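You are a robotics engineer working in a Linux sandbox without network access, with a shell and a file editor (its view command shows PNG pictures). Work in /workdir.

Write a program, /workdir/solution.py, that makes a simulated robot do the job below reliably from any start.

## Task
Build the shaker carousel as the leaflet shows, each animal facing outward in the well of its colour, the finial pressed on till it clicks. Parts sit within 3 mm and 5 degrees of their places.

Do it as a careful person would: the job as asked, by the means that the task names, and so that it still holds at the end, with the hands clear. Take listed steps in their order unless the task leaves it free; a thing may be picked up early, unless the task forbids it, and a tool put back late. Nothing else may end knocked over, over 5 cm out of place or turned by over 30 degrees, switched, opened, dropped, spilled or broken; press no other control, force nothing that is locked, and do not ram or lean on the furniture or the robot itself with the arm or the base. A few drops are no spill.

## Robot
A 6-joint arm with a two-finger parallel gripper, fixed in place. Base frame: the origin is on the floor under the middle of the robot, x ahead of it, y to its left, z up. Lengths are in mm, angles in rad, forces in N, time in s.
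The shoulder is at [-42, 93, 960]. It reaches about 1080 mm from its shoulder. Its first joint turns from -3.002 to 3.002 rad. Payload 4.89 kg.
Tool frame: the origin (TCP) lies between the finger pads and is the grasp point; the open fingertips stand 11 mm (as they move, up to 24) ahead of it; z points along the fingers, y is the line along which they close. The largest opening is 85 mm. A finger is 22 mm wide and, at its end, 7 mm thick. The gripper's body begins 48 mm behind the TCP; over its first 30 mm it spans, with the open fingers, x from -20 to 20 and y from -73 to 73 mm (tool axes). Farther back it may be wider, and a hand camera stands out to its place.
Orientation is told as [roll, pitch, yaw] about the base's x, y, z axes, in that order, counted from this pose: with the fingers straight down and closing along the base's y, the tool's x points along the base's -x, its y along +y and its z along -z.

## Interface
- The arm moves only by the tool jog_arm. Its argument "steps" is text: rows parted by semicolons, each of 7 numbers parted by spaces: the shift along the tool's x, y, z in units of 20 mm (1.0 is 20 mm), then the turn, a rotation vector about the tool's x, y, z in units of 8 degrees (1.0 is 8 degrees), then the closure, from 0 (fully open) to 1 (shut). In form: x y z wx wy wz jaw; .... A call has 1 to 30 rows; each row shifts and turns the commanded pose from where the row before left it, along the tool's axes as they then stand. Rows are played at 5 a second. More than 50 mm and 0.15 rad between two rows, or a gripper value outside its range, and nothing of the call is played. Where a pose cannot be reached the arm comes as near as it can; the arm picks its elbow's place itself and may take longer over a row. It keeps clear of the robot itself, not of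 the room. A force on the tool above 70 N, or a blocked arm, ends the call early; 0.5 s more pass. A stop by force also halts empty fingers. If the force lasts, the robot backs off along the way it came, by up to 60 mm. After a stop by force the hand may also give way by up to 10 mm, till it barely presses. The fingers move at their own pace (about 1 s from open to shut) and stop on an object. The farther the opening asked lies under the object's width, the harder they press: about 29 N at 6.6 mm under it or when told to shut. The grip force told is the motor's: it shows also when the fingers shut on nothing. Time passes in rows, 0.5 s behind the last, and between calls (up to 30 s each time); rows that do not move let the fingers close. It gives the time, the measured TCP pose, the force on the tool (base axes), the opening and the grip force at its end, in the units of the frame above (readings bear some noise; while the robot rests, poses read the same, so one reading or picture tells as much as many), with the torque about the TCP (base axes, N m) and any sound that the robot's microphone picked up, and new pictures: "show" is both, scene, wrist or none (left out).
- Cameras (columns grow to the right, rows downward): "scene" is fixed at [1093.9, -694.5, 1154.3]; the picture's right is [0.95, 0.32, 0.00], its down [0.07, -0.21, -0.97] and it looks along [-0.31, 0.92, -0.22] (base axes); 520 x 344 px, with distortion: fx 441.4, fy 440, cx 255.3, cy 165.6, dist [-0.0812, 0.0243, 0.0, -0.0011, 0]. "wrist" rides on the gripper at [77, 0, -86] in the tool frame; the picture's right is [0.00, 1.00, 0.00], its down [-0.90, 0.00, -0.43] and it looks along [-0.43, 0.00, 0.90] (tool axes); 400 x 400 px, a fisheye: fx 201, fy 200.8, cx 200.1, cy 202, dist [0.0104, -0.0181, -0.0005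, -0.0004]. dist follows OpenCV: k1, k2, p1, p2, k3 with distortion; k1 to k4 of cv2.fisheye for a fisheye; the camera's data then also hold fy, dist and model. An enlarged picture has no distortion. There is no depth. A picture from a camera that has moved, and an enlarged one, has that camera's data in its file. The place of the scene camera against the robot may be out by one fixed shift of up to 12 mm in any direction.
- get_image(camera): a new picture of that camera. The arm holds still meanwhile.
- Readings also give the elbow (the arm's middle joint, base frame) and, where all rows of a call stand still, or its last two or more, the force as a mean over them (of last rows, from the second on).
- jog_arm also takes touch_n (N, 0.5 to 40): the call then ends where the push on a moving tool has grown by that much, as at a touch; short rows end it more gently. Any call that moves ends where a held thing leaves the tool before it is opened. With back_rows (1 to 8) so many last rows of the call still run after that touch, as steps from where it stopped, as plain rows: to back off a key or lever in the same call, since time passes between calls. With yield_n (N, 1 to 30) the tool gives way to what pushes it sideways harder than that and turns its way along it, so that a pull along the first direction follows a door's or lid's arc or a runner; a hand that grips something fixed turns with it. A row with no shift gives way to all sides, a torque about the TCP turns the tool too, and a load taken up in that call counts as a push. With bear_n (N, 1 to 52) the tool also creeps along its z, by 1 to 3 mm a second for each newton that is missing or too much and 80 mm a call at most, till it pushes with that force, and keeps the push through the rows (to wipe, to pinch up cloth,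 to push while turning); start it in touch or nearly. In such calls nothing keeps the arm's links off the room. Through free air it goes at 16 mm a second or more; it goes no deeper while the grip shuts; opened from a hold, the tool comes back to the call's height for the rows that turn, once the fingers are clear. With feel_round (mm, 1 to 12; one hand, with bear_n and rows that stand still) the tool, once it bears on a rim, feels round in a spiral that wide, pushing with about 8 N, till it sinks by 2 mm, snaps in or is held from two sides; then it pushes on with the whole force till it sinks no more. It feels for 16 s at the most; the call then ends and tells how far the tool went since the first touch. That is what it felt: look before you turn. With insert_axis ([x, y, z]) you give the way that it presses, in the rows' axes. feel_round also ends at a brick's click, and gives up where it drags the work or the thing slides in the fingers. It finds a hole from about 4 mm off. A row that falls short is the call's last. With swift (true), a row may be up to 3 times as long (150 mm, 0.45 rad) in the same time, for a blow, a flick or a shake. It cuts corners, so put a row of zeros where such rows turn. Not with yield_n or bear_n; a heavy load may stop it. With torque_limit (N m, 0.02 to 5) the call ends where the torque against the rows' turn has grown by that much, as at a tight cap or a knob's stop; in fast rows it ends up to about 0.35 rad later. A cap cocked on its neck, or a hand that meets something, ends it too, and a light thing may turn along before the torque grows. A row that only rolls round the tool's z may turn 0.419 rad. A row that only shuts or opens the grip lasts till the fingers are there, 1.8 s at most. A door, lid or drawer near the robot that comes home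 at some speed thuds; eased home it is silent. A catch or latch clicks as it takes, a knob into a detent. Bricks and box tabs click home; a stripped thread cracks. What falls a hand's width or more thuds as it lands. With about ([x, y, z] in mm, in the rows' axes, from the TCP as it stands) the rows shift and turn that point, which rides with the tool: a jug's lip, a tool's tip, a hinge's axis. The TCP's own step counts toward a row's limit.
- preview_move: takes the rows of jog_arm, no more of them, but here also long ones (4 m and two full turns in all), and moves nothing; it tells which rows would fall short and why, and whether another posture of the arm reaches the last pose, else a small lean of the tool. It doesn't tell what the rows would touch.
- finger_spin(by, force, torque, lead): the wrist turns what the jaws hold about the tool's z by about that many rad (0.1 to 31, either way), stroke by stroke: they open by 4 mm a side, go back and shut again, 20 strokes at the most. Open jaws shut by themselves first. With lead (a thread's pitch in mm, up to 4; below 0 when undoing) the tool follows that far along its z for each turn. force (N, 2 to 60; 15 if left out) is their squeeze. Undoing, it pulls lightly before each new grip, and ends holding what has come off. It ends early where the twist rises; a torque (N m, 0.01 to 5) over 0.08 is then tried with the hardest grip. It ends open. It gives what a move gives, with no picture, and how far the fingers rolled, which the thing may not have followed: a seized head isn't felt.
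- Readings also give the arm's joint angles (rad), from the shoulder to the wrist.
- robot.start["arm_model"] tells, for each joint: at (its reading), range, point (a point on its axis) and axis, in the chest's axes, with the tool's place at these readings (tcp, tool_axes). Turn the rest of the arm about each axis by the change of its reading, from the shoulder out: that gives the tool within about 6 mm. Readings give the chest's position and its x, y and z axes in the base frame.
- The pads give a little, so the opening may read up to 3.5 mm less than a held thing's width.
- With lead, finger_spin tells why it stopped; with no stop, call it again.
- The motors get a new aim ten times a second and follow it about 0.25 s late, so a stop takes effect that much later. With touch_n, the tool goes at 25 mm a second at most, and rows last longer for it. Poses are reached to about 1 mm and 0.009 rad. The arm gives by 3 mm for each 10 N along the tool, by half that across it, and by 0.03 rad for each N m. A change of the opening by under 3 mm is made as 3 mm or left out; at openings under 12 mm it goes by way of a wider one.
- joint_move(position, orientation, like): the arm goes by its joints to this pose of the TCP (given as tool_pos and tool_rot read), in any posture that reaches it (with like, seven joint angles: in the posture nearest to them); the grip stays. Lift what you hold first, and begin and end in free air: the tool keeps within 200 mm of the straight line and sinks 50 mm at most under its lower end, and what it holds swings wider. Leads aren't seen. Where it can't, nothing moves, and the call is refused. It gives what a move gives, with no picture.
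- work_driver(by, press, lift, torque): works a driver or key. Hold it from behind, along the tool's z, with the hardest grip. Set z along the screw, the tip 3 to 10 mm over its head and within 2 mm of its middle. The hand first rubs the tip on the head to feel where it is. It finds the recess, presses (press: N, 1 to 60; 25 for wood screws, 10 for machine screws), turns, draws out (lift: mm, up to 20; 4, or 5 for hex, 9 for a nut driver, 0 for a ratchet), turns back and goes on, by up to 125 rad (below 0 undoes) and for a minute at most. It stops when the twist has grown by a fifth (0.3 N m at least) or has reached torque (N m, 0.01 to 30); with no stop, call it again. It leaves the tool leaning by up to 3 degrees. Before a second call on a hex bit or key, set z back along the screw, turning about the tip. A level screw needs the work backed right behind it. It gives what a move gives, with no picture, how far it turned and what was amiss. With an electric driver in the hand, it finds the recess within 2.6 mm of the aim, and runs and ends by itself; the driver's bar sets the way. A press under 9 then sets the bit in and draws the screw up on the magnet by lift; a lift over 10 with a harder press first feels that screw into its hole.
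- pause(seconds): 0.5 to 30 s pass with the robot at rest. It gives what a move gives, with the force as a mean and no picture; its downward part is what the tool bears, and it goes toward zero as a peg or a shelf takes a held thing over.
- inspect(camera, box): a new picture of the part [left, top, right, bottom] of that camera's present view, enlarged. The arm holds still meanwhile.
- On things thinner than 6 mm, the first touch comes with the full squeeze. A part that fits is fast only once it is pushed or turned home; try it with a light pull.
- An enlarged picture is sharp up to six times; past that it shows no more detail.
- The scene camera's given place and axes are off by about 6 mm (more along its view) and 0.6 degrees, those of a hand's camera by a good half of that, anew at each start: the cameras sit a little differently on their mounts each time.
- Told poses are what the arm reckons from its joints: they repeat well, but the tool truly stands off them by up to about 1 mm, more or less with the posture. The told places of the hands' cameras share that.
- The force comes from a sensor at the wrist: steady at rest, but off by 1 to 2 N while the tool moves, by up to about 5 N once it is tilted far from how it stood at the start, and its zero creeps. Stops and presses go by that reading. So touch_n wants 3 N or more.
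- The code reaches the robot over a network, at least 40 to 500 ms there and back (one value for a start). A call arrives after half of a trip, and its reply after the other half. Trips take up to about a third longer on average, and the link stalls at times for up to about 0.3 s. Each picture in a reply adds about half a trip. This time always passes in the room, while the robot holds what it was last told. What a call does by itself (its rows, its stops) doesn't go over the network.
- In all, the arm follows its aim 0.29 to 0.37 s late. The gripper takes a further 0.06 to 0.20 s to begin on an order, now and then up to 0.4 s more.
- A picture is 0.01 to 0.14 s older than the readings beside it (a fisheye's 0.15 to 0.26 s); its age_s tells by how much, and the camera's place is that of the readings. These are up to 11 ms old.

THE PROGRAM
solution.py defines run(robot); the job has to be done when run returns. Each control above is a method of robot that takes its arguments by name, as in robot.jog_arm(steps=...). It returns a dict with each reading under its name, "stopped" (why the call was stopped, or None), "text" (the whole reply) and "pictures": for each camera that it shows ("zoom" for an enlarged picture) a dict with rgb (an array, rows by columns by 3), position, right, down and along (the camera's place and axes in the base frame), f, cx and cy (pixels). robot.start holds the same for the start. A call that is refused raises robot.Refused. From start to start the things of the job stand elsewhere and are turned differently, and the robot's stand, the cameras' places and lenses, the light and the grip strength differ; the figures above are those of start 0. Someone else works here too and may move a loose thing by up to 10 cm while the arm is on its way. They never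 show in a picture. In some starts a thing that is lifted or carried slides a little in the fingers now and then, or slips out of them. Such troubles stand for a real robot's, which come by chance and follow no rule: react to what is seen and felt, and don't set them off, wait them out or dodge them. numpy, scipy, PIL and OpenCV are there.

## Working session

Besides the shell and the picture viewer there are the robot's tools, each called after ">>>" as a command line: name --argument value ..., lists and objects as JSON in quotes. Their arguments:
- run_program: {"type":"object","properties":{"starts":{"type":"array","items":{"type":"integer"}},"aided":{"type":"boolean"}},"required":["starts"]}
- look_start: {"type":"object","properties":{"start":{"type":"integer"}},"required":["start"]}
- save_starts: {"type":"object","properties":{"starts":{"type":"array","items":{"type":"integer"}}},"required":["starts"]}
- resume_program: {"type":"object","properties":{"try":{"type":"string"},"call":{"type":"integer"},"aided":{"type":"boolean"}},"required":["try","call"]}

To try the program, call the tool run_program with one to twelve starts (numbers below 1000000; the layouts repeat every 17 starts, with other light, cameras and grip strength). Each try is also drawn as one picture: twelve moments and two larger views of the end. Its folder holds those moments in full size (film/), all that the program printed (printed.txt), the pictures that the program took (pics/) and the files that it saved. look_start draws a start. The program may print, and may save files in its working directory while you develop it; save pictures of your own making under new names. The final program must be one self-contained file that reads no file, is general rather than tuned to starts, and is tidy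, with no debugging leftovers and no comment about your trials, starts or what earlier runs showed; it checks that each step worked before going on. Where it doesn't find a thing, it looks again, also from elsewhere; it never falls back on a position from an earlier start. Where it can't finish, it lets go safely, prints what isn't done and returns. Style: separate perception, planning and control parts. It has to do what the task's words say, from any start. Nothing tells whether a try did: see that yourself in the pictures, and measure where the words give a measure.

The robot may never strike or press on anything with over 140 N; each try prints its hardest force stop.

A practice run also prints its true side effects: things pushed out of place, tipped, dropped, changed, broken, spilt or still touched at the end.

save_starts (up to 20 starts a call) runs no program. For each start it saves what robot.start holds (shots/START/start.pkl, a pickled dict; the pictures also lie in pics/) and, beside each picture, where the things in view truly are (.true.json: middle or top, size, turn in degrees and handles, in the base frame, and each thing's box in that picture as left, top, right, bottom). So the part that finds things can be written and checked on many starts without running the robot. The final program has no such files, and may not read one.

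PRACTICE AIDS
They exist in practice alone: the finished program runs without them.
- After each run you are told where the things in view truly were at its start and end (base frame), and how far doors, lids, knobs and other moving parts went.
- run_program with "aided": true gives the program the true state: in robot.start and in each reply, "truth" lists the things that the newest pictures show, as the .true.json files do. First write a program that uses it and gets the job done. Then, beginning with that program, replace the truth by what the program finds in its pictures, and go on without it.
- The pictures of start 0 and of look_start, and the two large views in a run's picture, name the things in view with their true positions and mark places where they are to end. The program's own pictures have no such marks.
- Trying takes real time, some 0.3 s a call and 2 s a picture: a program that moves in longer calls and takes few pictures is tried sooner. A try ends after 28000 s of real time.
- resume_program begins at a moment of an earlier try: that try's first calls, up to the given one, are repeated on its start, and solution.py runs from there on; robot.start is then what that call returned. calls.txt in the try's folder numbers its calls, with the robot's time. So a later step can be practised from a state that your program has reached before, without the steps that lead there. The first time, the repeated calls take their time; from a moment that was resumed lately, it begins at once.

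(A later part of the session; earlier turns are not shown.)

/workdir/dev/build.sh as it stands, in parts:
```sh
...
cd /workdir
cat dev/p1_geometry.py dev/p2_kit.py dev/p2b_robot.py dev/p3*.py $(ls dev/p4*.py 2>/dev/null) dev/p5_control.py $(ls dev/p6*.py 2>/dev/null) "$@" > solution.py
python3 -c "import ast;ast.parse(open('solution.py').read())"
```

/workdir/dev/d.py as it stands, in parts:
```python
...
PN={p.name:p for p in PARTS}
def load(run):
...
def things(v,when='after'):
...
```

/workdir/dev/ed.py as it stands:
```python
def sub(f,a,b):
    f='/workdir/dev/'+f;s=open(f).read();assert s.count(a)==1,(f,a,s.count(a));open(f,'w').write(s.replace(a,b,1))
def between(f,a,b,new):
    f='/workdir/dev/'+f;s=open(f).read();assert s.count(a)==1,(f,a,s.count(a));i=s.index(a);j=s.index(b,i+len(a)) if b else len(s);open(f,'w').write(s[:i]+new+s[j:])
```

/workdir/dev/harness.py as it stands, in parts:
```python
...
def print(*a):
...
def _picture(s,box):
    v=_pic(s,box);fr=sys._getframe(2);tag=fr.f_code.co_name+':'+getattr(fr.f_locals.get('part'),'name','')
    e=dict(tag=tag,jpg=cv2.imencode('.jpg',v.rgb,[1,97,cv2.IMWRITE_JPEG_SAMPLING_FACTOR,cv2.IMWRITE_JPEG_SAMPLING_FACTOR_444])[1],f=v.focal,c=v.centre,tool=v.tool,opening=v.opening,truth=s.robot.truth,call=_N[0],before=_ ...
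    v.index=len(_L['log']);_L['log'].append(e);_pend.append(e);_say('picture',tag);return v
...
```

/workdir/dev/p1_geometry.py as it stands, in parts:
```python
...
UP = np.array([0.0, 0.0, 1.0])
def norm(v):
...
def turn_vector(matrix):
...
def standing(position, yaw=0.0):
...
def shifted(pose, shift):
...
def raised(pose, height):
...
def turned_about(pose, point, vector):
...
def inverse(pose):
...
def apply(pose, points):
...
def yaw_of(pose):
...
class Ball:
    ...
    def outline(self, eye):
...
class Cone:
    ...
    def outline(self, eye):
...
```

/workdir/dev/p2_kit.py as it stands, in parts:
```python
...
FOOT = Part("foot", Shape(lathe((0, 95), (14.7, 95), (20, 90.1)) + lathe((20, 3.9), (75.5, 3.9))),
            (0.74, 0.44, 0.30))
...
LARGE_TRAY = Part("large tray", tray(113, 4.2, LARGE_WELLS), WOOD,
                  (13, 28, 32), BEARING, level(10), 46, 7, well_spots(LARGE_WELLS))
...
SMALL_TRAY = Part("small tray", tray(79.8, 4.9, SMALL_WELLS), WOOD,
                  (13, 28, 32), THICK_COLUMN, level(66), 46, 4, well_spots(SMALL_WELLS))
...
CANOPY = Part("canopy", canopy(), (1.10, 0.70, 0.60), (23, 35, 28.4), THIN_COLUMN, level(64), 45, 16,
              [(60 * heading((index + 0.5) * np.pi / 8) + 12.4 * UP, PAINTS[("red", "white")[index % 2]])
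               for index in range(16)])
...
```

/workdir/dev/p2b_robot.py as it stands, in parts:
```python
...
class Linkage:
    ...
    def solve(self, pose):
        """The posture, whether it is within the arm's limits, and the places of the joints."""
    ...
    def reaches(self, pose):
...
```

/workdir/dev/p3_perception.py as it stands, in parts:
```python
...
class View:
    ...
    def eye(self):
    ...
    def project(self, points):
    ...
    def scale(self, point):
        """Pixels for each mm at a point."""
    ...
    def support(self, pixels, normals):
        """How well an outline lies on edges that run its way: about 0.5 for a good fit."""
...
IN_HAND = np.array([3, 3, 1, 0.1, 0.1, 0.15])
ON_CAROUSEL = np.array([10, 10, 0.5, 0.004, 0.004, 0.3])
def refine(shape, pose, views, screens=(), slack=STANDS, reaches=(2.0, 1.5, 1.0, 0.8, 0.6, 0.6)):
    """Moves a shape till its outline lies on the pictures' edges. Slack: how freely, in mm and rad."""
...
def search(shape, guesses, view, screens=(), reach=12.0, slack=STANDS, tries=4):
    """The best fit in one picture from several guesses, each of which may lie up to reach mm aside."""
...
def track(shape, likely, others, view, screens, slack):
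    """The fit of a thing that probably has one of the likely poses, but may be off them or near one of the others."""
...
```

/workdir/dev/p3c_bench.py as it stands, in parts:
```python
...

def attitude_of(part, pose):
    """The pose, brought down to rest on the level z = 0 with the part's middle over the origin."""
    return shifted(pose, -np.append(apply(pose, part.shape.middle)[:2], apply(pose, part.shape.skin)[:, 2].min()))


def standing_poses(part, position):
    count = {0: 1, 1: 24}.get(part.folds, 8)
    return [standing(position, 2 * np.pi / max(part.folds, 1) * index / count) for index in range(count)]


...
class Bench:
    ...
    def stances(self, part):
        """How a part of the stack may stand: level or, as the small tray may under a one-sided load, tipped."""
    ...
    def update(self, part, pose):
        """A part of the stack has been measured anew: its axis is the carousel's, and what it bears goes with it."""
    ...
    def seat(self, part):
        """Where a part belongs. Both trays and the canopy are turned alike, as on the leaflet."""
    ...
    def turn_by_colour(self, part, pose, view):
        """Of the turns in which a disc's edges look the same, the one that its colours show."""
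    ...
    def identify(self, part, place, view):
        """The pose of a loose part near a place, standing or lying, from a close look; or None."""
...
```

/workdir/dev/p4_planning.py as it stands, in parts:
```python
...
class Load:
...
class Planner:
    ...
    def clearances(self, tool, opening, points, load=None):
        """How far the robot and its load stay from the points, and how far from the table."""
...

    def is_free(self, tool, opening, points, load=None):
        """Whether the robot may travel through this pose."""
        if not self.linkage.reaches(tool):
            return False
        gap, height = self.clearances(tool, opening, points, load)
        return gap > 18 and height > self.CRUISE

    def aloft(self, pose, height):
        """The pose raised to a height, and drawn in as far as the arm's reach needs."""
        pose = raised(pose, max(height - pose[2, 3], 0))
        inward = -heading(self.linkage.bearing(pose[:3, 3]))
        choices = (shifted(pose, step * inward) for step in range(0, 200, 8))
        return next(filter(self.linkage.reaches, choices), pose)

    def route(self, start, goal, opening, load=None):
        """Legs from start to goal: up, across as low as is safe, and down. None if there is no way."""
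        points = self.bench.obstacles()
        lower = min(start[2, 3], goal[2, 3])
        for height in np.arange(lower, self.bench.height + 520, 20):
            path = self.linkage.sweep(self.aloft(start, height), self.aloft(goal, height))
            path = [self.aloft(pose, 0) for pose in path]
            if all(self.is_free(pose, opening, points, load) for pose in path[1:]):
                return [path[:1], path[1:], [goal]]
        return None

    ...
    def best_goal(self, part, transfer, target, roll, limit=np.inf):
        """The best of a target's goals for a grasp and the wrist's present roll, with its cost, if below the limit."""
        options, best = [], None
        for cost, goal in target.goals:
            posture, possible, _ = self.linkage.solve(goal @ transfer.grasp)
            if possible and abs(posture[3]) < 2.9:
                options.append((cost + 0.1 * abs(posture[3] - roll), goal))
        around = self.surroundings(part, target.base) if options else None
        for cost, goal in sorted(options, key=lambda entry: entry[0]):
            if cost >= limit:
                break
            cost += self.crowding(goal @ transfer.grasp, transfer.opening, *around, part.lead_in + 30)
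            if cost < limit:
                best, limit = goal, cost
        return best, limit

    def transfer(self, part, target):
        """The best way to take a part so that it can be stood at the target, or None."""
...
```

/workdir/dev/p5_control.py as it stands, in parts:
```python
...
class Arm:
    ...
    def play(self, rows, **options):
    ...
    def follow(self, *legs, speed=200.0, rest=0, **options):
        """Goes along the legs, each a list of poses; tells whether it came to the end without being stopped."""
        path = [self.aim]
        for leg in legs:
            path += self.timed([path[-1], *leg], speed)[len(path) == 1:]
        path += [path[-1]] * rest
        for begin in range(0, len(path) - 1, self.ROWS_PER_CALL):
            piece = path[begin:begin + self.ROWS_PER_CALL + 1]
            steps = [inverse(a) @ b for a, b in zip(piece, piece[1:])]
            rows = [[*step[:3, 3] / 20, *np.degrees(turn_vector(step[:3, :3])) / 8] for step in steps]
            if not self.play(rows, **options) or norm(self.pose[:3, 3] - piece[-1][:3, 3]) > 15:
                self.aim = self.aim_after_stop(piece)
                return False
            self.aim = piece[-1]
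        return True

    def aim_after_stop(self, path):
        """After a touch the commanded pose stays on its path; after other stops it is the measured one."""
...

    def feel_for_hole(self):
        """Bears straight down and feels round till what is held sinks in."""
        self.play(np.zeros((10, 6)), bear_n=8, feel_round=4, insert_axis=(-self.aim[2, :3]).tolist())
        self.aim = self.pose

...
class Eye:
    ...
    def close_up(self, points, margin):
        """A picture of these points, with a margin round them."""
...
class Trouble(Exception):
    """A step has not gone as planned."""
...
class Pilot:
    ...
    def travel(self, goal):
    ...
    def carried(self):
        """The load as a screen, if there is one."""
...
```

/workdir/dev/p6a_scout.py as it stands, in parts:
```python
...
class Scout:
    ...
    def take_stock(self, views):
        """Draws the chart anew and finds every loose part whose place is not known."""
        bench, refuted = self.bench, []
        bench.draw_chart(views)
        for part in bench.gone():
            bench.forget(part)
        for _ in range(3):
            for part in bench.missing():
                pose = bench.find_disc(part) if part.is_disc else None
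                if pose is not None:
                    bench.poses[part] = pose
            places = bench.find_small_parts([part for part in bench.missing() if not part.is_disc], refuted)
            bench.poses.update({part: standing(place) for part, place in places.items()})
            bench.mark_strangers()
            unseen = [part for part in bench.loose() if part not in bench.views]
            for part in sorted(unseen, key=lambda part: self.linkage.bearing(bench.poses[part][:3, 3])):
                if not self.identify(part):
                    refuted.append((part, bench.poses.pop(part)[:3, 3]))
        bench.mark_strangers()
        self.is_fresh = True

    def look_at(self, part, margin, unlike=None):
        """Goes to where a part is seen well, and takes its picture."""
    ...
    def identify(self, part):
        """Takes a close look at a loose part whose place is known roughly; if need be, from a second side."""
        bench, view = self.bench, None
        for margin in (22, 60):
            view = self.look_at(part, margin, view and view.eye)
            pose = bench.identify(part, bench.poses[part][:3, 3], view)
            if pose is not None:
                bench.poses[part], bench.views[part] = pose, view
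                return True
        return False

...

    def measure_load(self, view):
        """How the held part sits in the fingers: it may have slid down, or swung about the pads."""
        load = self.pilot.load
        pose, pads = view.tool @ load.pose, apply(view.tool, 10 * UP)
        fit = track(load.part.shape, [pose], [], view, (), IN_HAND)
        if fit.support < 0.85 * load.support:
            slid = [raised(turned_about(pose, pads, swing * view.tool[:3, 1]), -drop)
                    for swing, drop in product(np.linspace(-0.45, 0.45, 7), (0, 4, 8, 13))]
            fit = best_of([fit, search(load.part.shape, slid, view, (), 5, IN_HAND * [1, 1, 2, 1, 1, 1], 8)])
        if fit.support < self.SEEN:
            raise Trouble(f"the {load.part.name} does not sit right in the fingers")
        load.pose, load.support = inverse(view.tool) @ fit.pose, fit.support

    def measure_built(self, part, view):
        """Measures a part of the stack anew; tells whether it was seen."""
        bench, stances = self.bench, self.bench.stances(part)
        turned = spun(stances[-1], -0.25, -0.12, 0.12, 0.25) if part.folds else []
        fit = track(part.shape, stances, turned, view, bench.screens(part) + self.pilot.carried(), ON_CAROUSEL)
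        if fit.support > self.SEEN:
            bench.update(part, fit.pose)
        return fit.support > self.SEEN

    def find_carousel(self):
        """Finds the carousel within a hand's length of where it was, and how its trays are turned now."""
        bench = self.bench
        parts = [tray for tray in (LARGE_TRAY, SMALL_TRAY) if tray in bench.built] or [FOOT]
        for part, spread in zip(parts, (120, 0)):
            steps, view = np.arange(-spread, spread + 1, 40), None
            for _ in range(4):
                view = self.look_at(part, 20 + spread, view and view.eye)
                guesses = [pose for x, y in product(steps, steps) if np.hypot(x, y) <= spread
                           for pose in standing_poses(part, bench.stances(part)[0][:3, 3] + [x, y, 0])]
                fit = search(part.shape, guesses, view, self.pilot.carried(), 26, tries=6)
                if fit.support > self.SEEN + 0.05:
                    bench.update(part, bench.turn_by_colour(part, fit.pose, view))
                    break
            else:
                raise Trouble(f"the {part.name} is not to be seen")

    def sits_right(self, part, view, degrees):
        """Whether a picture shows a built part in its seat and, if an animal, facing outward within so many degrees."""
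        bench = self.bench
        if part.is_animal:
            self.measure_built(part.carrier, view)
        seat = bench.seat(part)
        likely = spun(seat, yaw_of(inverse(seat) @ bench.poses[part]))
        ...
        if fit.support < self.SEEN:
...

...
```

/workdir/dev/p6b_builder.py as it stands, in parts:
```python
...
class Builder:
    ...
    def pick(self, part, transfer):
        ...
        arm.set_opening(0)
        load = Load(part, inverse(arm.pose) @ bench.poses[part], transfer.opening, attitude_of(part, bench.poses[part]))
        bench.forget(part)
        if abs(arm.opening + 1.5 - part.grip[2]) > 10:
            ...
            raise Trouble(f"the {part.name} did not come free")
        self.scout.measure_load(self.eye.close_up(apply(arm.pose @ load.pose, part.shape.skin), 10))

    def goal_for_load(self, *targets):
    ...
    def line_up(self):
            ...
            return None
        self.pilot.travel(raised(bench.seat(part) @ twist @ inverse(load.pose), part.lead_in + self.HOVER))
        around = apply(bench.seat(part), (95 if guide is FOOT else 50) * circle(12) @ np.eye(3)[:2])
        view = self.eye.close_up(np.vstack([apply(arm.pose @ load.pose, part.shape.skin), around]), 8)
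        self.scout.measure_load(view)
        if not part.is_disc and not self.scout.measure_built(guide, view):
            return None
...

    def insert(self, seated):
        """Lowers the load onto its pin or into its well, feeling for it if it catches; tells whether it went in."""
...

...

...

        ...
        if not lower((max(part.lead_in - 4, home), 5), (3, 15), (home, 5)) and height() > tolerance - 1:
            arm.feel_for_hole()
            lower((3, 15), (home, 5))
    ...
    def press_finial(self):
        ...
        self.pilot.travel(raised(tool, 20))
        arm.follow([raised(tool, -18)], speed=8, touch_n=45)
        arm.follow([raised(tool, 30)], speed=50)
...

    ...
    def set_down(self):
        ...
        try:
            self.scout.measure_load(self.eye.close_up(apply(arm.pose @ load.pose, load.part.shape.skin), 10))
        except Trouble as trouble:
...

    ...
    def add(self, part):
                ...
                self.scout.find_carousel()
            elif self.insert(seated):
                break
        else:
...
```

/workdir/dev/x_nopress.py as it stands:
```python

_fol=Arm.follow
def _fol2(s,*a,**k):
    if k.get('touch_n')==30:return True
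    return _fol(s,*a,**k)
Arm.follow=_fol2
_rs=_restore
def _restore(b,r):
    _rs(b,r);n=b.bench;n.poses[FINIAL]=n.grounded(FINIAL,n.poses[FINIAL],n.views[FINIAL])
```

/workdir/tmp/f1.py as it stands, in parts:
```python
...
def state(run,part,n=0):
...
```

View /workdir/tmp/a.png

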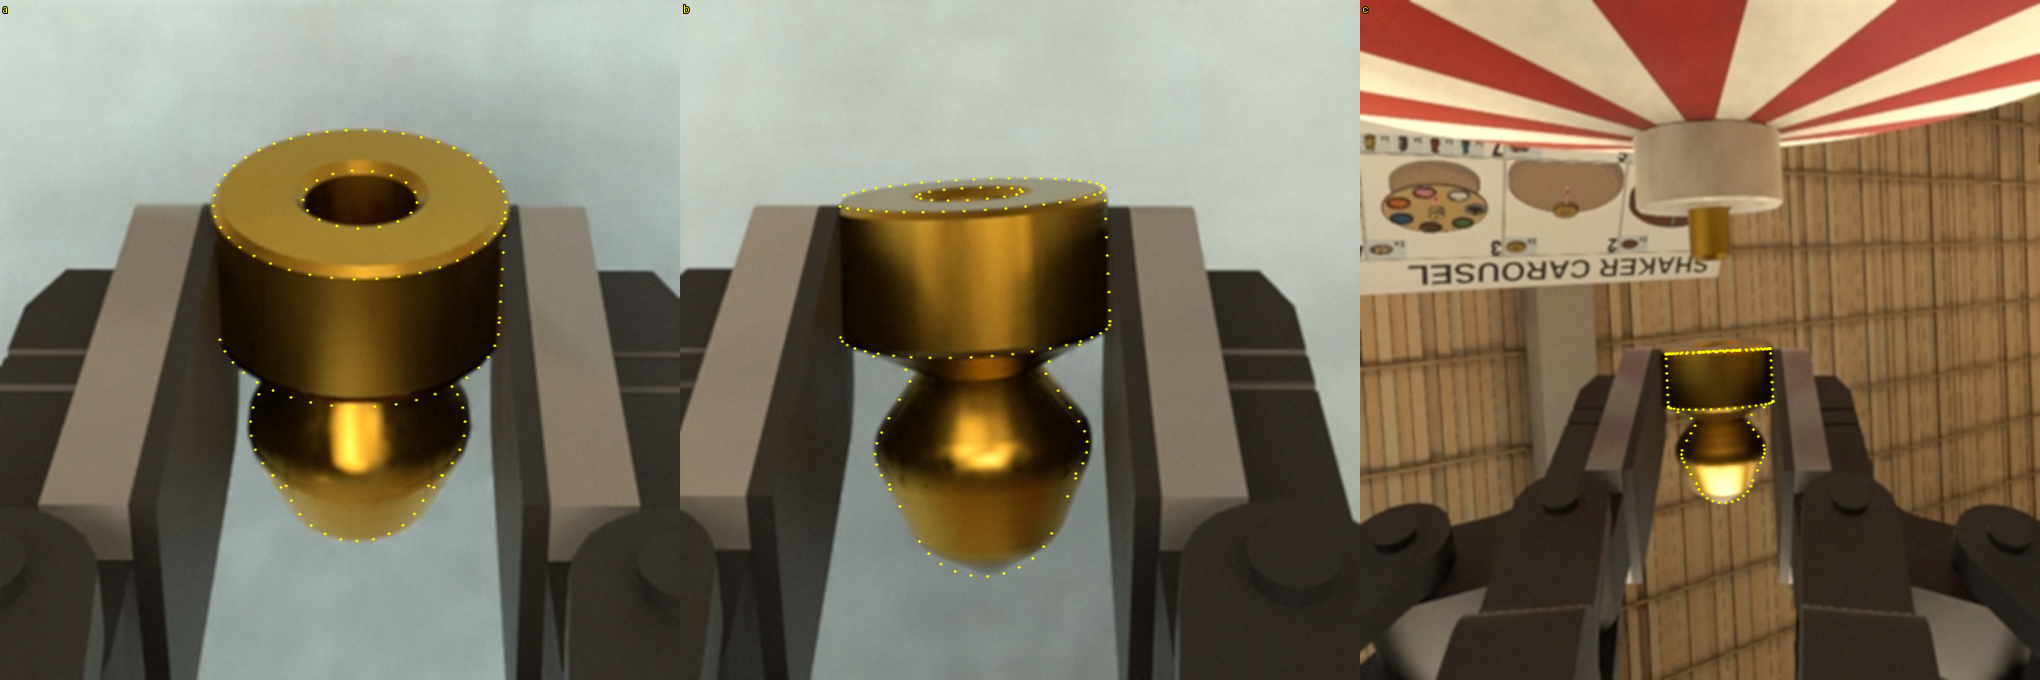

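```bash
cd /workdir; cat > tmp/f6.py <<'E'
import sys;sys.path.insert(0,'/workdir/tmp')
from f1 import *
for run in ('012_start3','012_start0','015'):
    D=load(run)
    for S in D['states']:
        v=[v for v in D['views'] if v.e['call']<=S['call']][-1]
        if v.e['call']==S['call']:print(run,S['call'],S['part'],(v.tool-S['aim'])[:3,3].round(1),np.degrees(turn_vector(v.tool[:3,:3]@S['aim'][:3,:3].T)).round(2))
E
python3 tmp/f6.py
```

```text
012_start3 74 bearing [0.9 0.9 0.5] [ 0.16 -0.08 -0.1 ]
012_start3 91 large tray [ 0.   0.2 -0.5] [-0.05  0.03 -0.06]
012_start3 109 white hen [ 0.2  0.2 -0.2] [ 0.04 -0.06 -0.07]
012_start3 126 blue rabbit [ 0.6 -0.2 -0.2] [ 0.17 -0.17  0.21]
012_start3 142 green owl [ 1.6 -0.7 -0.4] [ 0.25  0.27 -0.23]
012_start3 159 pink pig [ 1.4 -0.3 -0.2] [ 0.27 -0.12  0.07]
012_start3 175 brown bear [ 1.  -0.9 -0.1] [ 0.16 -0.1   0.05]
012_start3 191 black cat [ 1.9 -0.7 -0.2] [-0.02 -0.2  -0.02]
012_start3 207 orange fox [ 2.4 -0.  -0.3] [-0.04 -0.08  0.24]
012_start3 223 thick column [ 1.7 -0.   0.1] [-0.02  0.22 -0.09]
012_start3 239 small tray [0.  0.8 0. ] [ 0.02 -0.01 -0.05]
012_start3 257 yellow hen [ 0.1  1.  -0.1] [-0.02  0.1   0.19]
012_start3 274 red dog [-0.1  0.9 -0.6] [-0.18 -0.15 -0.06]
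012_start3 290 purple owl [ 0.2  0.2 -1.1] [ 0.19  0.18 -0.01]
012_start3 306 teal bear [-0.2  0.   0.2] [ 0.12  0.47 -0.07]
012_start3 323 thin column [-0.2 -0.  -0.1] [0.21 0.31 0.16]
012_start3 339 canopy [-0.2 -0.4  0.1] [-0.1   0.16 -0.01]
012_start0 68 bearing [0.4 0.9 1.1] [ 0.36  0.02 -0.2 ]
012_start0 84 large tray [ 1.2  0.5 -0.5] [ 0.08  0.27 -0.08]
012_start0 102 white hen [-0.2 -0.1  0.1] [ 0.07 -0.11 -0.06]
012_start0 118 blue rabbit [-0.1 -0.5 -0.5] [0.04 0.08 0.01]
015 359 finial [-0.9  0.2  0.1] [ 0.27  0.04 -0.17]
015 429 finial [9.8 6.2 2.6] [-0.36  0.42  0.87]
015 480 finial [ 0.2  1.4 -0.1] [ 0.19  0.05 -0.01]
015 504 finial [-0.7  1.3 -0.4] [-0.07 -0.04 -0.08]
015 528 finial [ 0.3  1.8 -0.3] [ 0.25  0.04 -0.08]
015 552 finial [1.3 2.5 0.4] [0.13 0.23 0.12]
015 576 finial [ 1.6  3.3 -0.1] [0.2  0.14 0.19]
015 600 finial [ 2.6  3.5 -0.1] [0.23 0.07 0.12]
015 624 finial [ 3.   5.  -0.2] [0.17 0.03 0.2 ]
015 648 finial [ 4.3  4.8 -0.3] [ 0.22  0.16 -0.05]
```

```bash
cd /workdir; cat > tmp/f7.py <<'E'
import sys;sys.path.insert(0,'/workdir/tmp')
from f1 import *
for run,lo in (('012_start3',0),('013',100),('015',107)):
    D=load(run);first=None
    for i,v in enumerate(D['views']):
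        if i<lo or not v.rgb.any():continue
        if v.tag.startswith('pick'):first=v.e['after']['load']
        if v.tag.startswith('line_up') and v.e['before']['load']:
            part=PN[first[0]];pose=v.tool@first[1]
            old=refine(part.shape,pose,[v],(),np.array([.02,.02,.02,.001,.001,.001]),(.6,.6));new=track(part.shape,[pose],[],v,(),IN_HAND)
            s0=v.support(*v.outline(part.shape,pose)[1:])
            d=inverse(v.tool)@new.pose-first[1]
            sh=norm(v.project(apply(new.pose,part.shape.skin))-v.project(apply(pose,part.shape.skin))).mean()/v.scale(apply(pose,part.shape.middle))
            print(run,i,part.name,f'raw {s0:.2f} old {old.support:.2f} new {new.support:.2f} shift {sh:.2f}',d[:3,3].round(1))
E
python3 tmp/f7.py
```

```text
012_start3 38 bearing raw 0.47 old 0.47 new 0.53 shift 0.38 [-0.4 -0.3  0.8]
012_start3 43 large tray raw 0.61 old 0.61 new 0.60 shift 0.30 [-0.1  0.2 -0.2]
012_start3 47 white hen raw 0.42 old 0.42 new 0.42 shift 0.09 [ 0.2 -0.1 -0.3]
012_start3 51 blue rabbit raw 0.36 old 0.36 new 0.39 shift 0.11 [ 0.4 -0.1 -0.6]
012_start3 55 green owl raw 0.54 old 0.54 new 0.56 shift 0.09 [ 0.1 -0.  -0.1]
012_start3 59 pink pig raw 0.43 old 0.43 new 0.43 shift 0.16 [ 0.2 -0.1 -0.7]
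012_start3 63 brown bear raw 0.40 old 0.40 new 0.43 shift 0.27 [-0.  -0.3 -0.3]
012_start3 67 black cat raw 0.45 old 0.45 new 0.46 shift 0.13 [-0.1  0.   0.3]
012_start3 71 orange fox raw 0.45 old 0.45 new 0.48 shift 0.19 [ 0.3 -0.2 -0.2]
012_start3 75 thick column raw 0.59 old 0.59 new 0.59 shift 0.16 [-0.   0.1 -0.1]
012_start3 80 small tray raw 0.60 old 0.60 new 0.59 shift 0.06 [ 0.  -0.  -0.1]
012_start3 84 yellow hen raw 0.43 old 0.43 new 0.44 shift 0.17 [ 0.1 -0.2  0.2]
012_start3 88 red dog raw 0.37 old 0.37 new 0.40 shift 0.29 [ 0.9  0.3 -1.3]
012_start3 92 purple owl raw 0.59 old 0.59 new 0.59 shift 0.02 [ 0.1  0.  -0.1]
012_start3 96 teal bear raw 0.48 old 0.48 new 0.49 shift 0.14 [ 0.3 -0.1  0.1]
012_start3 100 thin column raw 0.56 old 0.56 new 0.57 shift 0.12 [ 0.2 -0.2 -0.2]
013 105 canopy raw 0.53 old 0.53 new 0.53 shift 0.09 [0.1 0.  0. ]
015 109 finial raw 0.53 old 0.53 new 0.55 shift 0.32 [-0.7 -0.2  1.4]
015 110 finial raw 0.50 old 0.50 new 0.54 shift 0.19 [-1.  -0.2  1.4]
015 111 finial raw 0.51 old 0.51 new 0.53 shift 0.21 [-0.9 -0.2  1.2]
015 127 finial raw 0.49 old 0.49 new 0.51 shift 0.40 [-1.8  0.   2.6]
```

```bash
cd /workdir/dev; python3 - <<'E'
from ed import *
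sub('p5_control.py','''            self.aim = piece[-1]
        return True''','''            self.aim = piece[-1]
        if rest:
            self.aim = self.pose
        return True''')
sub('p5_control.py','''        """Goes along the legs, each a list of poses; tells whether it came to the end without being stopped."""''',
'''        """Goes along the legs, each a list of poses; tells whether it came to the end without being stopped.
        Rows are relative, so after rows of rest the reckoning starts afresh from the measured pose."""''')
sub('p5_control.py','''    def feel_for_hole(self):
        """Bears straight down and feels round till what is held sinks in."""
        self.play(np.zeros((10, 6)), bear_n=8, feel_round=4,''','''    def feel_for_hole(self, width):
        """Bears straight down and feels round till what is held sinks in."""
        self.play(np.zeros((10, 6)), bear_n=8, feel_round=width,''')
between('p6a_scout.py','    def measure_load(self','        pose, pads','''    def holds_as_before(self, view):
        """Whether a picture shows the load just where it was last measured in the fingers."""
        load = self.pilot.load
        shape, pose = load.part.shape, view.tool @ load.pose
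        best = track(shape, [pose], [], view, (), IN_HAND).support
        return view.support(*view.outline(shape, pose)[1:]) > max(best - 0.07, 0.75 * load.support)

    def measure_load(self):
        """How the held part sits in the fingers: it may have slid down, or swung about the pads."""
        load = self.pilot.load
        view = self.eye.close_up(apply(self.arm.pose @ load.pose, load.part.shape.skin), 10)
''')
sub('p6a_scout.py','''            pose = bench.identify(part, bench.poses[part][:3, 3], view)''','''            pose = bench.identify(part, place_of(part, bench.poses[part]), view)''')
sub('p6a_scout.py','refuted.append((part, bench.poses.pop(part)[:3, 3]))','refuted.append((part, place_of(part, bench.poses.pop(part))))')
between('p3c_bench.py','def attitude_of(','def standing_poses','''def place_of(part, pose):
    """The point under a part's middle, on the level on which it rests."""
    return np.append(apply(pose, part.shape.middle)[:2], apply(pose, part.shape.skin)[:, 2].min())


''')
sub('p6b_builder.py','''        load = Load(part, inverse(arm.pose) @ bench.poses[part], transfer.opening, attitude_of(part, bench.poses[part]))
''','''        pose = bench.poses[part]
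        load = Load(part, inverse(arm.pose) @ pose, transfer.opening, shifted(pose, -place_of(part, pose)))
''')
sub('p6b_builder.py','''        self.scout.measure_load(self.eye.close_up(apply(arm.pose @ load.pose, part.shape.skin), 10))
''','''        self.scout.measure_load()
''')
sub('p6b_builder.py','''        self.scout.measure_load(view)
''','''        if not self.scout.holds_as_before(view):
            self.scout.measure_load()
''')
sub('p6b_builder.py','self.scout.measure_load(self.eye.close_up(apply(arm.pose @ load.pose, load.part.shape.skin), 10))','self.scout.measure_load()')
sub('p6b_builder.py','def insert(self, seated):','def insert(self, seated, feel):')
sub('p6b_builder.py','arm.feel_for_hole()','arm.feel_for_hole(feel)')
sub('p6b_builder.py','        for _ in range(3):\n            seated','        for feel in (4, 6, 8):\n            seated')
sub('p6b_builder.py','self.insert(seated)','self.insert(seated, feel)')
sub('harness.py',"getattr(fr.f_locals.get('part'),'name','')\n    e=","getattr(fr.f_locals.get('part') or getattr(fr.f_locals.get('load'),'part',None),'name','')\n    e=")
E
cd ..; dev/res 013 finial 1 dev/x_nopress.py
```

```text
013_start3 359
```

>>> resume_program --try "013_start3" --call 359

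```text
start 3: the program ran to its end; ended at 911 s after 40 calls; force stops 0; side effects: none; picture: runs/016_start3/film.png
truly, at the start (base frame, mm): carousel foot middle [364.0, 619.0, 778.0], turned -52.0 degrees; brass bearing middle [443.0, 814.0, 745.0], turned 57.0 degrees; large tray middle [249.0, 862.0, 754.0], turned -51.0 degrees; hen shaker middle [439.0, 381.0, 771.0], turned 111.0 degrees; pig shaker middle [787.0, 403.0, 761.0], turned -153.0 degrees; fox shaker middle [644.0, 259.0, 778.0], turned 116.0 degrees; rabbit shaker middle [261.0, 510.0, 776.0], turned -24.0 degrees; bear shaker middle [371.0, 418.0, 775.0], turned -156.0 degrees; owl shaker middle [468.0, 494.0, 774.0], turned 34.0 degrees; cat shaker middle [589.0, 461.0, 778.0], turned -81.0 degrees; thick column middle [-21.0, 903.0, 796.0], turned -42.0 degrees; small tray middle [653.0, 586.0, 754.0], turned -50.0 degrees; hen shaker middle [627.0, 159.0, 771.0], turned -124.0 degrees; owl shaker middle [517.0, 411.0, 774.0], turned 18.0 degrees; dog shaker middle [769.0, 310.0, 778.0], turned -10.0 degrees; bear shaker middle [565.0, 207.0, 775.0], turned -39.0 degrees
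truly, at the end (base frame, mm): carousel foot middle [363.0, 619.0, 778.0], turned -52.0 degrees; large tray middle [364.0, 619.0, 784.0], turned -67.0 degrees; hen shaker middle [286.0, 586.0, 807.0], turned -67.0 degrees; pig shaker middle [342.0, 537.0, 797.0], turned -16.0 degrees; fox shaker middle [414.0, 549.0, 814.0], turned 35.0 degrees; rabbit shaker middle [449.0, 614.0, 812.0], turned 86.0 degrees; bear shaker middle [421.0, 682.0, 811.0], turned 140.0 degrees; owl shaker middle [350.0, 703.0, 810.0], turned -170.0 degrees; cat shaker middle [290.0, 659.0, 814.0], turned -118.0 degrees; thick column middle [363.0, 619.0, 854.0], turned -87.0 degrees; small tray middle [363.0, 619.0, 878.0], turned -68.0 degrees; hen shaker middle [313.0, 600.0, 901.0], turned -68.0 degrees; owl shaker middle [383.0, 570.0, 904.0], turned 22.0 degrees; dog shaker middle [411.0, 638.0, 908.0], turned 115.0 degrees; bear shaker middle [342.0, 668.0, 905.0], turned -157.0 degrees; thin column middle [363.0, 619.0, 946.0], turned -33.0 degrees
Setback: there is no free way.
Setback: there is no free way.
Setback: there is no free way.
Setback: there is no free way.
Setback: there is no free way.
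Setback: there is no free way.
Setback: there is no free way.
Setback: there is no free way.
Setback: there is no free way.
Setback: there is no free way.
Setback: there is no free way.
Not done: the finial's click and the last check.
```

```bash
cd /workdir; head -36 runs/016_start3/log.txt | grep -v "] picture" | cut -c1-170; grep "CHECK\|find_car" runs/016_start3/log.txt | cut -c1-150
```

```text
[359 p106    3s] === add finial
[359 p106    3s] transfer finial ('lean 90 dir 0 open 38', [-18.7, -0.0, 14.0])
[360 p106    3s] jog_arm 2  [359.4, 615.5, 1030.4] F [0.1, 0.5, 1.3] w 37.7 
[361 p106    3s] jog_arm 21  [-42.1, 848.8, 881.0] F [1.3, 1.2, 0.6] w 37.7 
[362 p107    3s]    track confirm finial sup 0.58 at [-57.3 843.6 749.7] d [ 0.9  0.4 -3. ] rot [ 0.8 -0.3  0.1]
[362 p107    4s]    refine confirm finial sup 0.57 at [-57.7 843.7 751.4] d [ 0.1  0.3 -1.2] rot [-0.5 -0.7 -0. ]
[363 p107    4s] jog_arm 4  [-41.3, 849.4, 803.0] F [1.1, 0.5, 0.4] w 37.7 
[364 p107    4s] jog_arm 8 touch_n=6 [-41.1, 849.2, 767.8] F [0.8, 0.7, 0.1] w 37.7 
[365 p107    4s] jog_arm 2  [-41.0, 849.4, 767.0] F [0.8, 0.4, 0.1] w 21.5 
[366 p107    4s] jog_arm 5  [-41.0, 849.3, 797.0] F [1.0, 0.2, -1.1] w 21.5 
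[367 p108    4s]    track measure_load  sup 0.58 at [-57.3 843.9 781.1] d [ 0.5  0.3 -0.3] rot [1.  1.  0.1]
[368 p108    4s] jog_arm 30  [345.7, 613.2, 1077.4] F [-1.9, -1.8, 3.1] w 21.5 
[369 p108    4s] jog_arm 5  [360.9, 598.4, 1031.5] F [-1.6, -1.8, 3.0] w 21.5 
[370 p109    4s]    track holds_as_before  sup 0.52 at [ 361.6  618.9 1019.1] d [0.3 1.  0.6] rot [-0.8  0.2 -0. ]
[370 p109    5s]    track measure_built canopy sup 0.51 at [362.1 620.2 955.6] d [0.4 1.4 0.1] rot [-0.  -0.1 14.5]
[371 p109    5s] jog_arm 11 touch_n=5 [366.8, 601.6, 1018.2] F [-1.1, -1.5, 2.5] w 21.5 
[372 p109    5s] jog_arm 9 touch_n=3.5 [366.8, 601.5, 1010.6] F [-1.4, -1.9, 2.4] w 21.5 
[373 p109    5s] jog_arm 2 touch_n=3.5 [367.1, 601.6, 1007.9] F [-1.1, -2.1, 1.9] w 21.5 
[374 p109    5s] jog_arm 6 touch_n=3.5 [367.1, 601.4, 1006.8] F [-1.3, -1.8, 3.3] w 21.5 stopped in row 4: TOUCH (line)
[375 p109    5s] jog_arm 2  [367.1, 601.4, 1006.8] F [-1.4, -2.0, 3.3] w 21.5 
[376 p109    5s] jog_arm 2  [367.1, 601.4, 1006.8] F [-1.2, -2.0, 2.4] w 37.7 
[377 p109    5s] jog_arm 8  [366.9, 601.8, 1081.5] F [-1.1, -1.8, 1.9] w 37.7 
[377 p109    5s] TROUBLE there is no free way
[378 p109    5s] jog_arm 2  [366.9, 601.8, 1081.5] F [-1.2, -1.8, 2.1] w 40.3 
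[379 p109    5s] jog_arm 1  [366.9, 601.8, 1081.5] F [-1.3, -1.8, 2.2] w 40.3 
[379 p109    5s] TROUBLE there is no free way
[380 p109    5s] jog_arm 2  [366.9, 601.8, 1081.5] F [-1.2, -1.8, 2.0] w 40.3 
[381 p109    5s] jog_arm 1  [366.9, 601.8, 1081.5] F [-1.2, -1.7, 2.0] w 40.3 
[381 p109    5s] TROUBLE there is no free way
[382 p109    5s] jog_arm 2  [366.9, 601.8, 1081.5] F [-1.3, -2.0, 2.0] w 40.3 
[383 p109    5s] jog_arm 1  [366.9, 601.8, 1081.5] F [-1.1, -1.9, 1.9] w 40.3 
[383 p109    5s] TROUBLE there is no free way
[384 p109    5s] jog_arm 2  [366.9, 601.8, 1081.5] F [-1.1, -1.9, 2.0] w 40.3 
```

```bash
cd /workdir; cat > tmp/f8.py <<'E'
import sys;sys.path.insert(0,'/workdir/tmp')
from f1 import *
D,S,b,P=state('016','finial',-1)
print(P.linkage.solve(D['views'][109].tool)[:2]); t=D['views'][109].tool
print(P.linkage.solve(turned_about(t,np.array([362,620,0]),0.253*UP))[:2])
E
python3 tmp/f8.py
```

```text
(array([0.58, 1.6 , 0.58, 0.01]), np.True_)
(array([0.52, 1.64, 0.27, 0.05]), np.False_)
```

```bash
cd /workdir/dev; python3 - <<'E'
from ed import *
between('p4_planning.py','    def is_free(self','    def aloft','''    def is_clear(self, tool, opening, points, load=None):
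        """Whether there is room to travel through this pose."""
        gap, height = self.clearances(tool, opening, points, load)
        return gap > 18 and height > self.CRUISE

    def is_free(self, tool, opening, points, load=None):
        return self.linkage.reaches(tool) and self.is_clear(tool, opening, points, load)

''')
sub('p4_planning.py','''            if all(self.is_free(pose, opening, points, load) for pose in path[1:]):
''','''            reachable = list(map(self.linkage.reaches, path))
            if reachable == sorted(reachable) and all(self.is_clear(pose, opening, points, load) for pose in path[1:]):
''')
sub('p4_planning.py','''        """Legs from start to goal: up, across as low as is safe, and down. None if there is no way."""''',
'''        """Legs from start to goal: up, across as low as is safe, and down. None if there is no way.
        The way may begin in the margin of the arm's limits, but not go back into it."""''')
sub('p4_planning.py','reachable == sorted(reachable) and all(','reachable == sorted(reachable) and reachable[-1] and all(\n                    ')
sub('p4_planning.py','cost + 0.1 * abs(posture[3] - roll), goal','cost + 0.1 * abs(posture[3] - roll) + 0.3 * abs(posture[2] - np.pi / 2), goal')
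sub('p6a_scout.py','if part.folds else []','if part in (LARGE_TRAY, SMALL_TRAY) else []')
E
cd ..; dev/res 013 finial 1 dev/x_nopress.py
```

```text
013_start3 359
```

>>> resume_program --try "013_start3" --call 359

```text
start 3: the program ran to its end; ended at 1551 s after 318 calls; force stops 0; side effects: none; picture: runs/017_start3/film.png
truly, at the start (base frame, mm): carousel foot middle [364.0, 619.0, 778.0], turned -52.0 degrees; brass bearing middle [443.0, 814.0, 745.0], turned 57.0 degrees; large tray middle [249.0, 862.0, 754.0], turned -51.0 degrees; hen shaker middle [439.0, 381.0, 771.0], turned 111.0 degrees; pig shaker middle [787.0, 403.0, 761.0], turned -153.0 degrees; fox shaker middle [644.0, 259.0, 778.0], turned 116.0 degrees; rabbit shaker middle [261.0, 510.0, 776.0], turned -24.0 degrees; bear shaker middle [371.0, 418.0, 775.0], turned -156.0 degrees; owl shaker middle [468.0, 494.0, 774.0], turned 34.0 degrees; cat shaker middle [589.0, 461.0, 778.0], turned -81.0 degrees; thick column middle [-21.0, 903.0, 796.0], turned -42.0 degrees; small tray middle [653.0, 586.0, 754.0], turned -50.0 degrees; hen shaker middle [627.0, 159.0, 771.0], turned -124.0 degrees; owl shaker middle [517.0, 411.0, 774.0], turned 18.0 degrees; dog shaker middle [769.0, 310.0, 778.0], turned -10.0 degrees; bear shaker middle [565.0, 207.0, 775.0], turned -39.0 degrees
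truly, at the end (base frame, mm): carousel foot middle [363.0, 619.0, 778.0], turned -52.0 degrees; large tray middle [364.0, 619.0, 784.0], turned -67.0 degrees; hen shaker middle [286.0, 586.0, 807.0], turned -67.0 degrees; pig shaker middle [342.0, 537.0, 797.0], turned -16.0 degrees; fox shaker middle [414.0, 549.0, 814.0], turned 35.0 degrees; rabbit shaker middle [449.0, 614.0, 812.0], turned 86.0 degrees; bear shaker middle [421.0, 682.0, 811.0], turned 140.0 degrees; owl shaker middle [350.0, 703.0, 810.0], turned -170.0 degrees; cat shaker middle [290.0, 659.0, 814.0], turned -118.0 degrees; thick column middle [363.0, 619.0, 854.0], turned -87.0 degrees; small tray middle [363.0, 619.0, 878.0], turned -68.0 degrees; hen shaker middle [313.0, 600.0, 901.0], turned -68.0 degrees; owl shaker middle [383.0, 570.0, 904.0], turned 22.0 degrees; dog shaker middle [411.0, 638.0, 908.0], turned 115.0 degrees; bear shaker middle [342.0, 668.0, 905.0], turned -157.0 degrees; thin column middle [363.0, 619.0, 946.0], turned -33.0 degrees
Setback: the large tray is not to be seen.
EXC Refused('45 is not a number from 0.5 to 40')
Setback: 45 is not a number from 0.5 to 40.
EXC Refused('45 is not a number from 0.5 to 40')
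Setback: 45 is not a number from 0.5 to 40.
EXC Refused('45 is not a number from 0.5 to 40')
Setback: 45 is not a number from 0.5 to 40.
EXC Refused('45 is not a number from 0.5 to 40')
Setback: 45 is not a number from 0.5 to 40.
EXC Refused('45 is not a number from 0.5 to 40')
Setback: 45 is not a number from 0.5 to 40.
EXC Refused('45 is not a number from 0.5 to 40')
Setback: 45 is not a number from 0.5 to 40.
EXC Refused('45 is not a number from 0.5 to 40')
Setback: 45 is not a number from 0.5 to 40.
EXC Refused('45 is not a number from 0.5 to 40')
Setback: 45 is not a number from 0.5 to 40.
EXC Refused('45 is not a number from 0.5 to 40')
Setback: 45 is not a number from 0.5 to 40.
EXC Refused('45 is not a number from 0.5 to 40')
Setback: 45 is not a number from 0.5 to 40.
Not done: the finial's click and the last check.
```

```bash
cd /workdir; sed -n 14,44p runs/017_start3/log.txt | grep -v "] picture" | cut -c1-170; grep "CHECK\|find_car" runs/017_start3/log.txt | cut -c1-150
```

```text
[368 p108    5s] jog_arm 30  [348.1, 604.7, 1098.1] F [-2.1, -1.5, 3.7] w 21.5 
[369 p108    5s] jog_arm 5  [348.5, 605.2, 1031.1] F [-2.0, -1.5, 3.9] w 21.5 
[370 p109    5s]    track holds_as_before  sup 0.56 at [ 363.6  619.8 1020.3] d [1.8 1.4 1.4] rot [-0.1  1.1  0. ]
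[370 p109    5s]    track measure_built canopy sup 0.00 at [361.7 618.8 955.5] d [0. 0. 0.] rot [0. 0. 0.]
[371 p109   12s] jog_arm 26  [514.7, 514.1, 973.2] F [0.7, -0.4, -0.2] w 21.5 
[372 p110   15s]    search find_carousel large tray sup 0.30 at [366.8 619.1 769.5] d [5.1 0.3 0. ] rot [0.  0.  1.8]
[373 p110   22s] jog_arm 24  [218.0, 504.0, 973.7] F [-0.4, 0.4, 2.7] w 21.5 
[374 p111   26s]    search find_carousel large tray sup 0.29 at [363.2 619.2 769.5] d [1.5 0.3 0. ] rot [-0.   0.  -0.9]
[375 p111   33s] jog_arm 24  [514.7, 514.2, 973.7] F [0.8, 0.2, 0.5] w 21.5 
[376 p112   37s]    search find_carousel large tray sup 0.28 at [366.8 618.9 769.5] d [5.2 0.1 0. ] rot [-0.   0.   1.4]
[377 p112   44s] jog_arm 24  [217.3, 503.3, 972.1] F [-0.4, 0.2, 2.4] w 21.5 
[378 p113   47s]    search find_carousel large tray sup 0.27 at [363.1 618.9 769.5] d [1.4 0.1 0. ] rot [-0.   0.  -0.9]
[378 p113   47s] TROUBLE the large tray is not to be seen
[379 p113   47s] jog_arm 15  [151.9, 656.3, 809.8] F [1.2, 0.5, 0.1] w 21.5 
[380 p114   47s]    track measure_load  sup 0.58 at [141.3 644.8 793.3] d [-0.2 -0.2 -0.2] rot [-0.   0.1 -0. ]
[381 p114   47s] jog_arm 10 touch_n=4 [151.9, 656.6, 773.3] F [0.6, 1.6, 0.3] w 21.5 
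[382 p114   47s] jog_arm 10 touch_n=4 [151.9, 656.5, 767.6] F [1.8, 1.0, 1.5] w 21.5 stopped in row 7: TOUCH (line)
[383 p114   47s] jog_arm 2  [151.9, 656.5, 767.6] F [2.0, 1.0, 1.3] w 21.5 
[384 p114   47s] jog_arm 2  [151.9, 656.5, 767.6] F [2.0, 1.2, 1.3] w 38.5 
[385 p114   47s] jog_arm 4  [152.0, 656.0, 801.1] F [1.4, 1.2, -0.1] w 38.5 
[386 p114   47s] jog_arm 10  [113.7, 594.4, 899.5] F [0.5, 0.9, 2.0] w 38.5 
[387 p115   47s]    search identify finial sup 0.26 at [146.9 652.2 739.5] d [-5.2 -3.7 -0. ] rot [-0. -0.  0.]
[387 p115   48s]    search identify finial sup 0.68 at [142.5 646.5 750.5] d [ 0.1  2.3 -2.1] rot [ 2.6 -0.4  0.2]
[388 p115   48s] jog_arm 17  [397.6, 603.4, 1078.0] F [0.8, 1.2, 0.5] w 38.5 
[372 p110   15s]    search find_carousel large tray sup 0.30 at [366.8 619.1 769.5] d [5.1 0.3 0. ] rot [0.  0.  1.8]
[374 p111   26s]    search find_carousel large tray sup 0.29 at [363.2 619.2 769.5] d [1.5 0.3 0. ] rot [-0.   0.  -0.9]
[376 p112   37s]    search find_carousel large tray sup 0.28 at [366.8 618.9 769.5] d [5.2 0.1 0. ] rot [-0.   0.   1.4]
[378 p113   47s]    search find_carousel large tray sup 0.27 at [363.1 618.9 769.5] d [1.4 0.1 0. ] rot [-0.   0.  -0.9]
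[429 p130   51s]   CHECK finial True [0.  0.8 0.1] [  0.  -22.6]
```

```bash
cd /workdir; cat > tmp/f9.py <<'E'
import sys;sys.path.insert(0,'/workdir/tmp')
from f1 import *
for run,i in (('014',110),('014',111),('015',127),('015',128),('015',129)):
    D=load(run);v=D['views'][i];T=things(v)
    for d in ([0,0,0],[3,0,0],[-3,0,0],[0,3,0]):
        f=track(CANOPY.shape,[standing([362+d[0],619+d[1],955.6],yaw_of(D['states'][0]['poses']['canopy']))],[],v,[(p.shape,q) for p,q in T.items() if p is not CANOPY],ON_CAROUSEL)
        print(run,i,f.pose[:3,3].round(1),round(f.support,2),end=' | ')
    print()
E
python3 tmp/f9.py
```

```text
014 110 [362.6 619.7 955.1] 0.52 | 014 110 [362.4 619.7 955.1] 0.52 | 014 110 [362.4 619.7 955.1] 0.51 | 014 110 [362.4 619.7 955.1] 0.52 | 
014 111 [361.9 619.7 955.4] 0.56 | 014 111 [361.9 619.7 955.4] 0.56 | 014 111 [361.9 619.7 955.4] 0.56 | 014 111 [361.9 619.7 955.4] 0.56 | 
015 127 [362.2 619.2 955.2] 0.51 | 015 127 [362.2 619.1 955.2] 0.51 | 015 127 [362.2 619.1 955.2] 0.51 | 015 127 [362.2 619.3 955.2] 0.51 | 
015 128 [362.5 619.5 955.4] 0.58 | 015 128 [362.5 619.5 955.4] 0.58 | 015 128 [362.5 619.5 955.4] 0.58 | 015 128 [362.5 619.5 955.4] 0.58 | 
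015 129 [362.2 619.3 955.5] 0.57 | 015 129 [362.2 619.3 955.6] 0.57 | 015 129 [362.1 619.3 955.5] 0.57 | 015 129 [362.1 619.3 955.5] 0.57 | 
```

```bash
cd /workdir/dev; python3 - <<'E'
from ed import *
sub('p6b_builder.py','''        self.pilot.travel(raised(bench.seat(part) @ twist @ inverse(load.pose), part.lead_in + self.HOVER))
''','''        seated = bench.seat(part) @ twist @ inverse(load.pose)
        camera_below_seat = (bench.seat(part) - seated @ self.eye.mount.pose)[2, 3]
        self.pilot.travel(raised(seated, max(part.lead_in + self.HOVER, camera_below_seat)))
''')
sub('p6b_builder.py','touch_n=45','touch_n=40')
between('p6a_scout.py','    def find_carousel(self','    def sits_right','''    def search_built(self, part, view, spread):
        """Searches a picture for a disc of the stack, up to so far from its last place and turned any way."""
        bench, steps, kept = self.bench, np.arange(-spread, spread + 1, 40), dict(self.bench.poses)
        guesses = [pose for x, y in product(steps, steps) if np.hypot(x, y) <= spread
                   for pose in standing_poses(part, bench.stances(part)[0][:3, 3] + [x, y, 0])]
        fit = search(part.shape, guesses, view, self.pilot.carried(), 26, tries=6)
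        bench.update(part, bench.turn_by_colour(part, fit.pose, view))
        if self.measure_built(part, view):
            return True
        bench.poses = kept
        return False

    def find_carousel(self):
        """Finds the carousel within a hand's length of where it was, and how its trays are turned now."""
        trays = [tray for tray in (LARGE_TRAY, SMALL_TRAY) if tray in self.bench.built]
        for part, spread in zip(trays or [FOOT], (120, 0)):
            view = None
            for margin in (20, 20 + spread, 20 + spread, 20 + spread):
                view = self.look_at(part, margin, view and view.eye)
                if self.measure_built(part, view) or self.search_built(part, view, spread):
                    break
            else:
                raise Trouble(f"the {part.name} is not to be seen")

''')
E
cd ..; dev/res 013 finial 1 dev/x_nopress.py
```

```text
013_start3 359
```

>>> resume_program --try "013_start3" --call 359

```text
start 3: the program ran to its end; ended at 1007 s after 57 calls; force stops 0; side effects: none; picture: runs/018_start3/film.png
truly, at the start (base frame, mm): carousel foot middle [364.0, 619.0, 778.0], turned -52.0 degrees; brass bearing middle [443.0, 814.0, 745.0], turned 57.0 degrees; large tray middle [249.0, 862.0, 754.0], turned -51.0 degrees; hen shaker middle [439.0, 381.0, 771.0], turned 111.0 degrees; pig shaker middle [787.0, 403.0, 761.0], turned -153.0 degrees; fox shaker middle [644.0, 259.0, 778.0], turned 116.0 degrees; rabbit shaker middle [261.0, 510.0, 776.0], turned -24.0 degrees; bear shaker middle [371.0, 418.0, 775.0], turned -156.0 degrees; owl shaker middle [468.0, 494.0, 774.0], turned 34.0 degrees; cat shaker middle [589.0, 461.0, 778.0], turned -81.0 degrees; thick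 column middle [-21.0, 903.0, 796.0], turned -42.0 degrees; small tray middle [653.0, 586.0, 754.0], turned -50.0 degrees; hen shaker middle [627.0, 159.0, 771.0], turned -124.0 degrees; owl shaker middle [517.0, 411.0, 774.0], turned 18.0 degrees; dog shaker middle [769.0, 310.0, 778.0], turned -10.0 degrees; bear shaker middle [565.0, 207.0, 775.0], turned -39.0 degrees
truly, at the end (base frame, mm): carousel foot middle [363.0, 619.0, 778.0], turned -52.0 degrees; large tray middle [364.0, 619.0, 784.0], turned -67.0 degrees; hen shaker middle [286.0, 586.0, 807.0], turned -67.0 degrees; pig shaker middle [342.0, 537.0, 797.0], turned -16.0 degrees; fox shaker middle [414.0, 549.0, 814.0], turned 35.0 degrees; rabbit shaker middle [449.0, 614.0, 812.0], turned 86.0 degrees; bear shaker middle [421.0, 682.0, 811.0], turned 140.0 degrees; owl shaker middle [350.0, 703.0, 810.0], turned -170.0 degrees; cat shaker middle [290.0, 659.0, 814.0], turned -118.0 degrees; thick column middle [363.0, 619.0, 854.0], turned -87.0 degrees; small tray middle [363.0, 619.0, 878.0], turned -68.0 degrees; hen shaker middle [313.0, 600.0, 901.0], turned -68.0 degrees; owl shaker middle [383.0, 570.0, 904.0], turned 22.0 degrees; dog shaker middle [411.0, 638.0, 908.0], turned 115.0 degrees; bear shaker middle [342.0, 668.0, 905.0], turned -157.0 degrees; thin column middle [363.0, 619.0, 946.0], turned -33.0 degrees
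The carousel is built and the finial has clicked.
```

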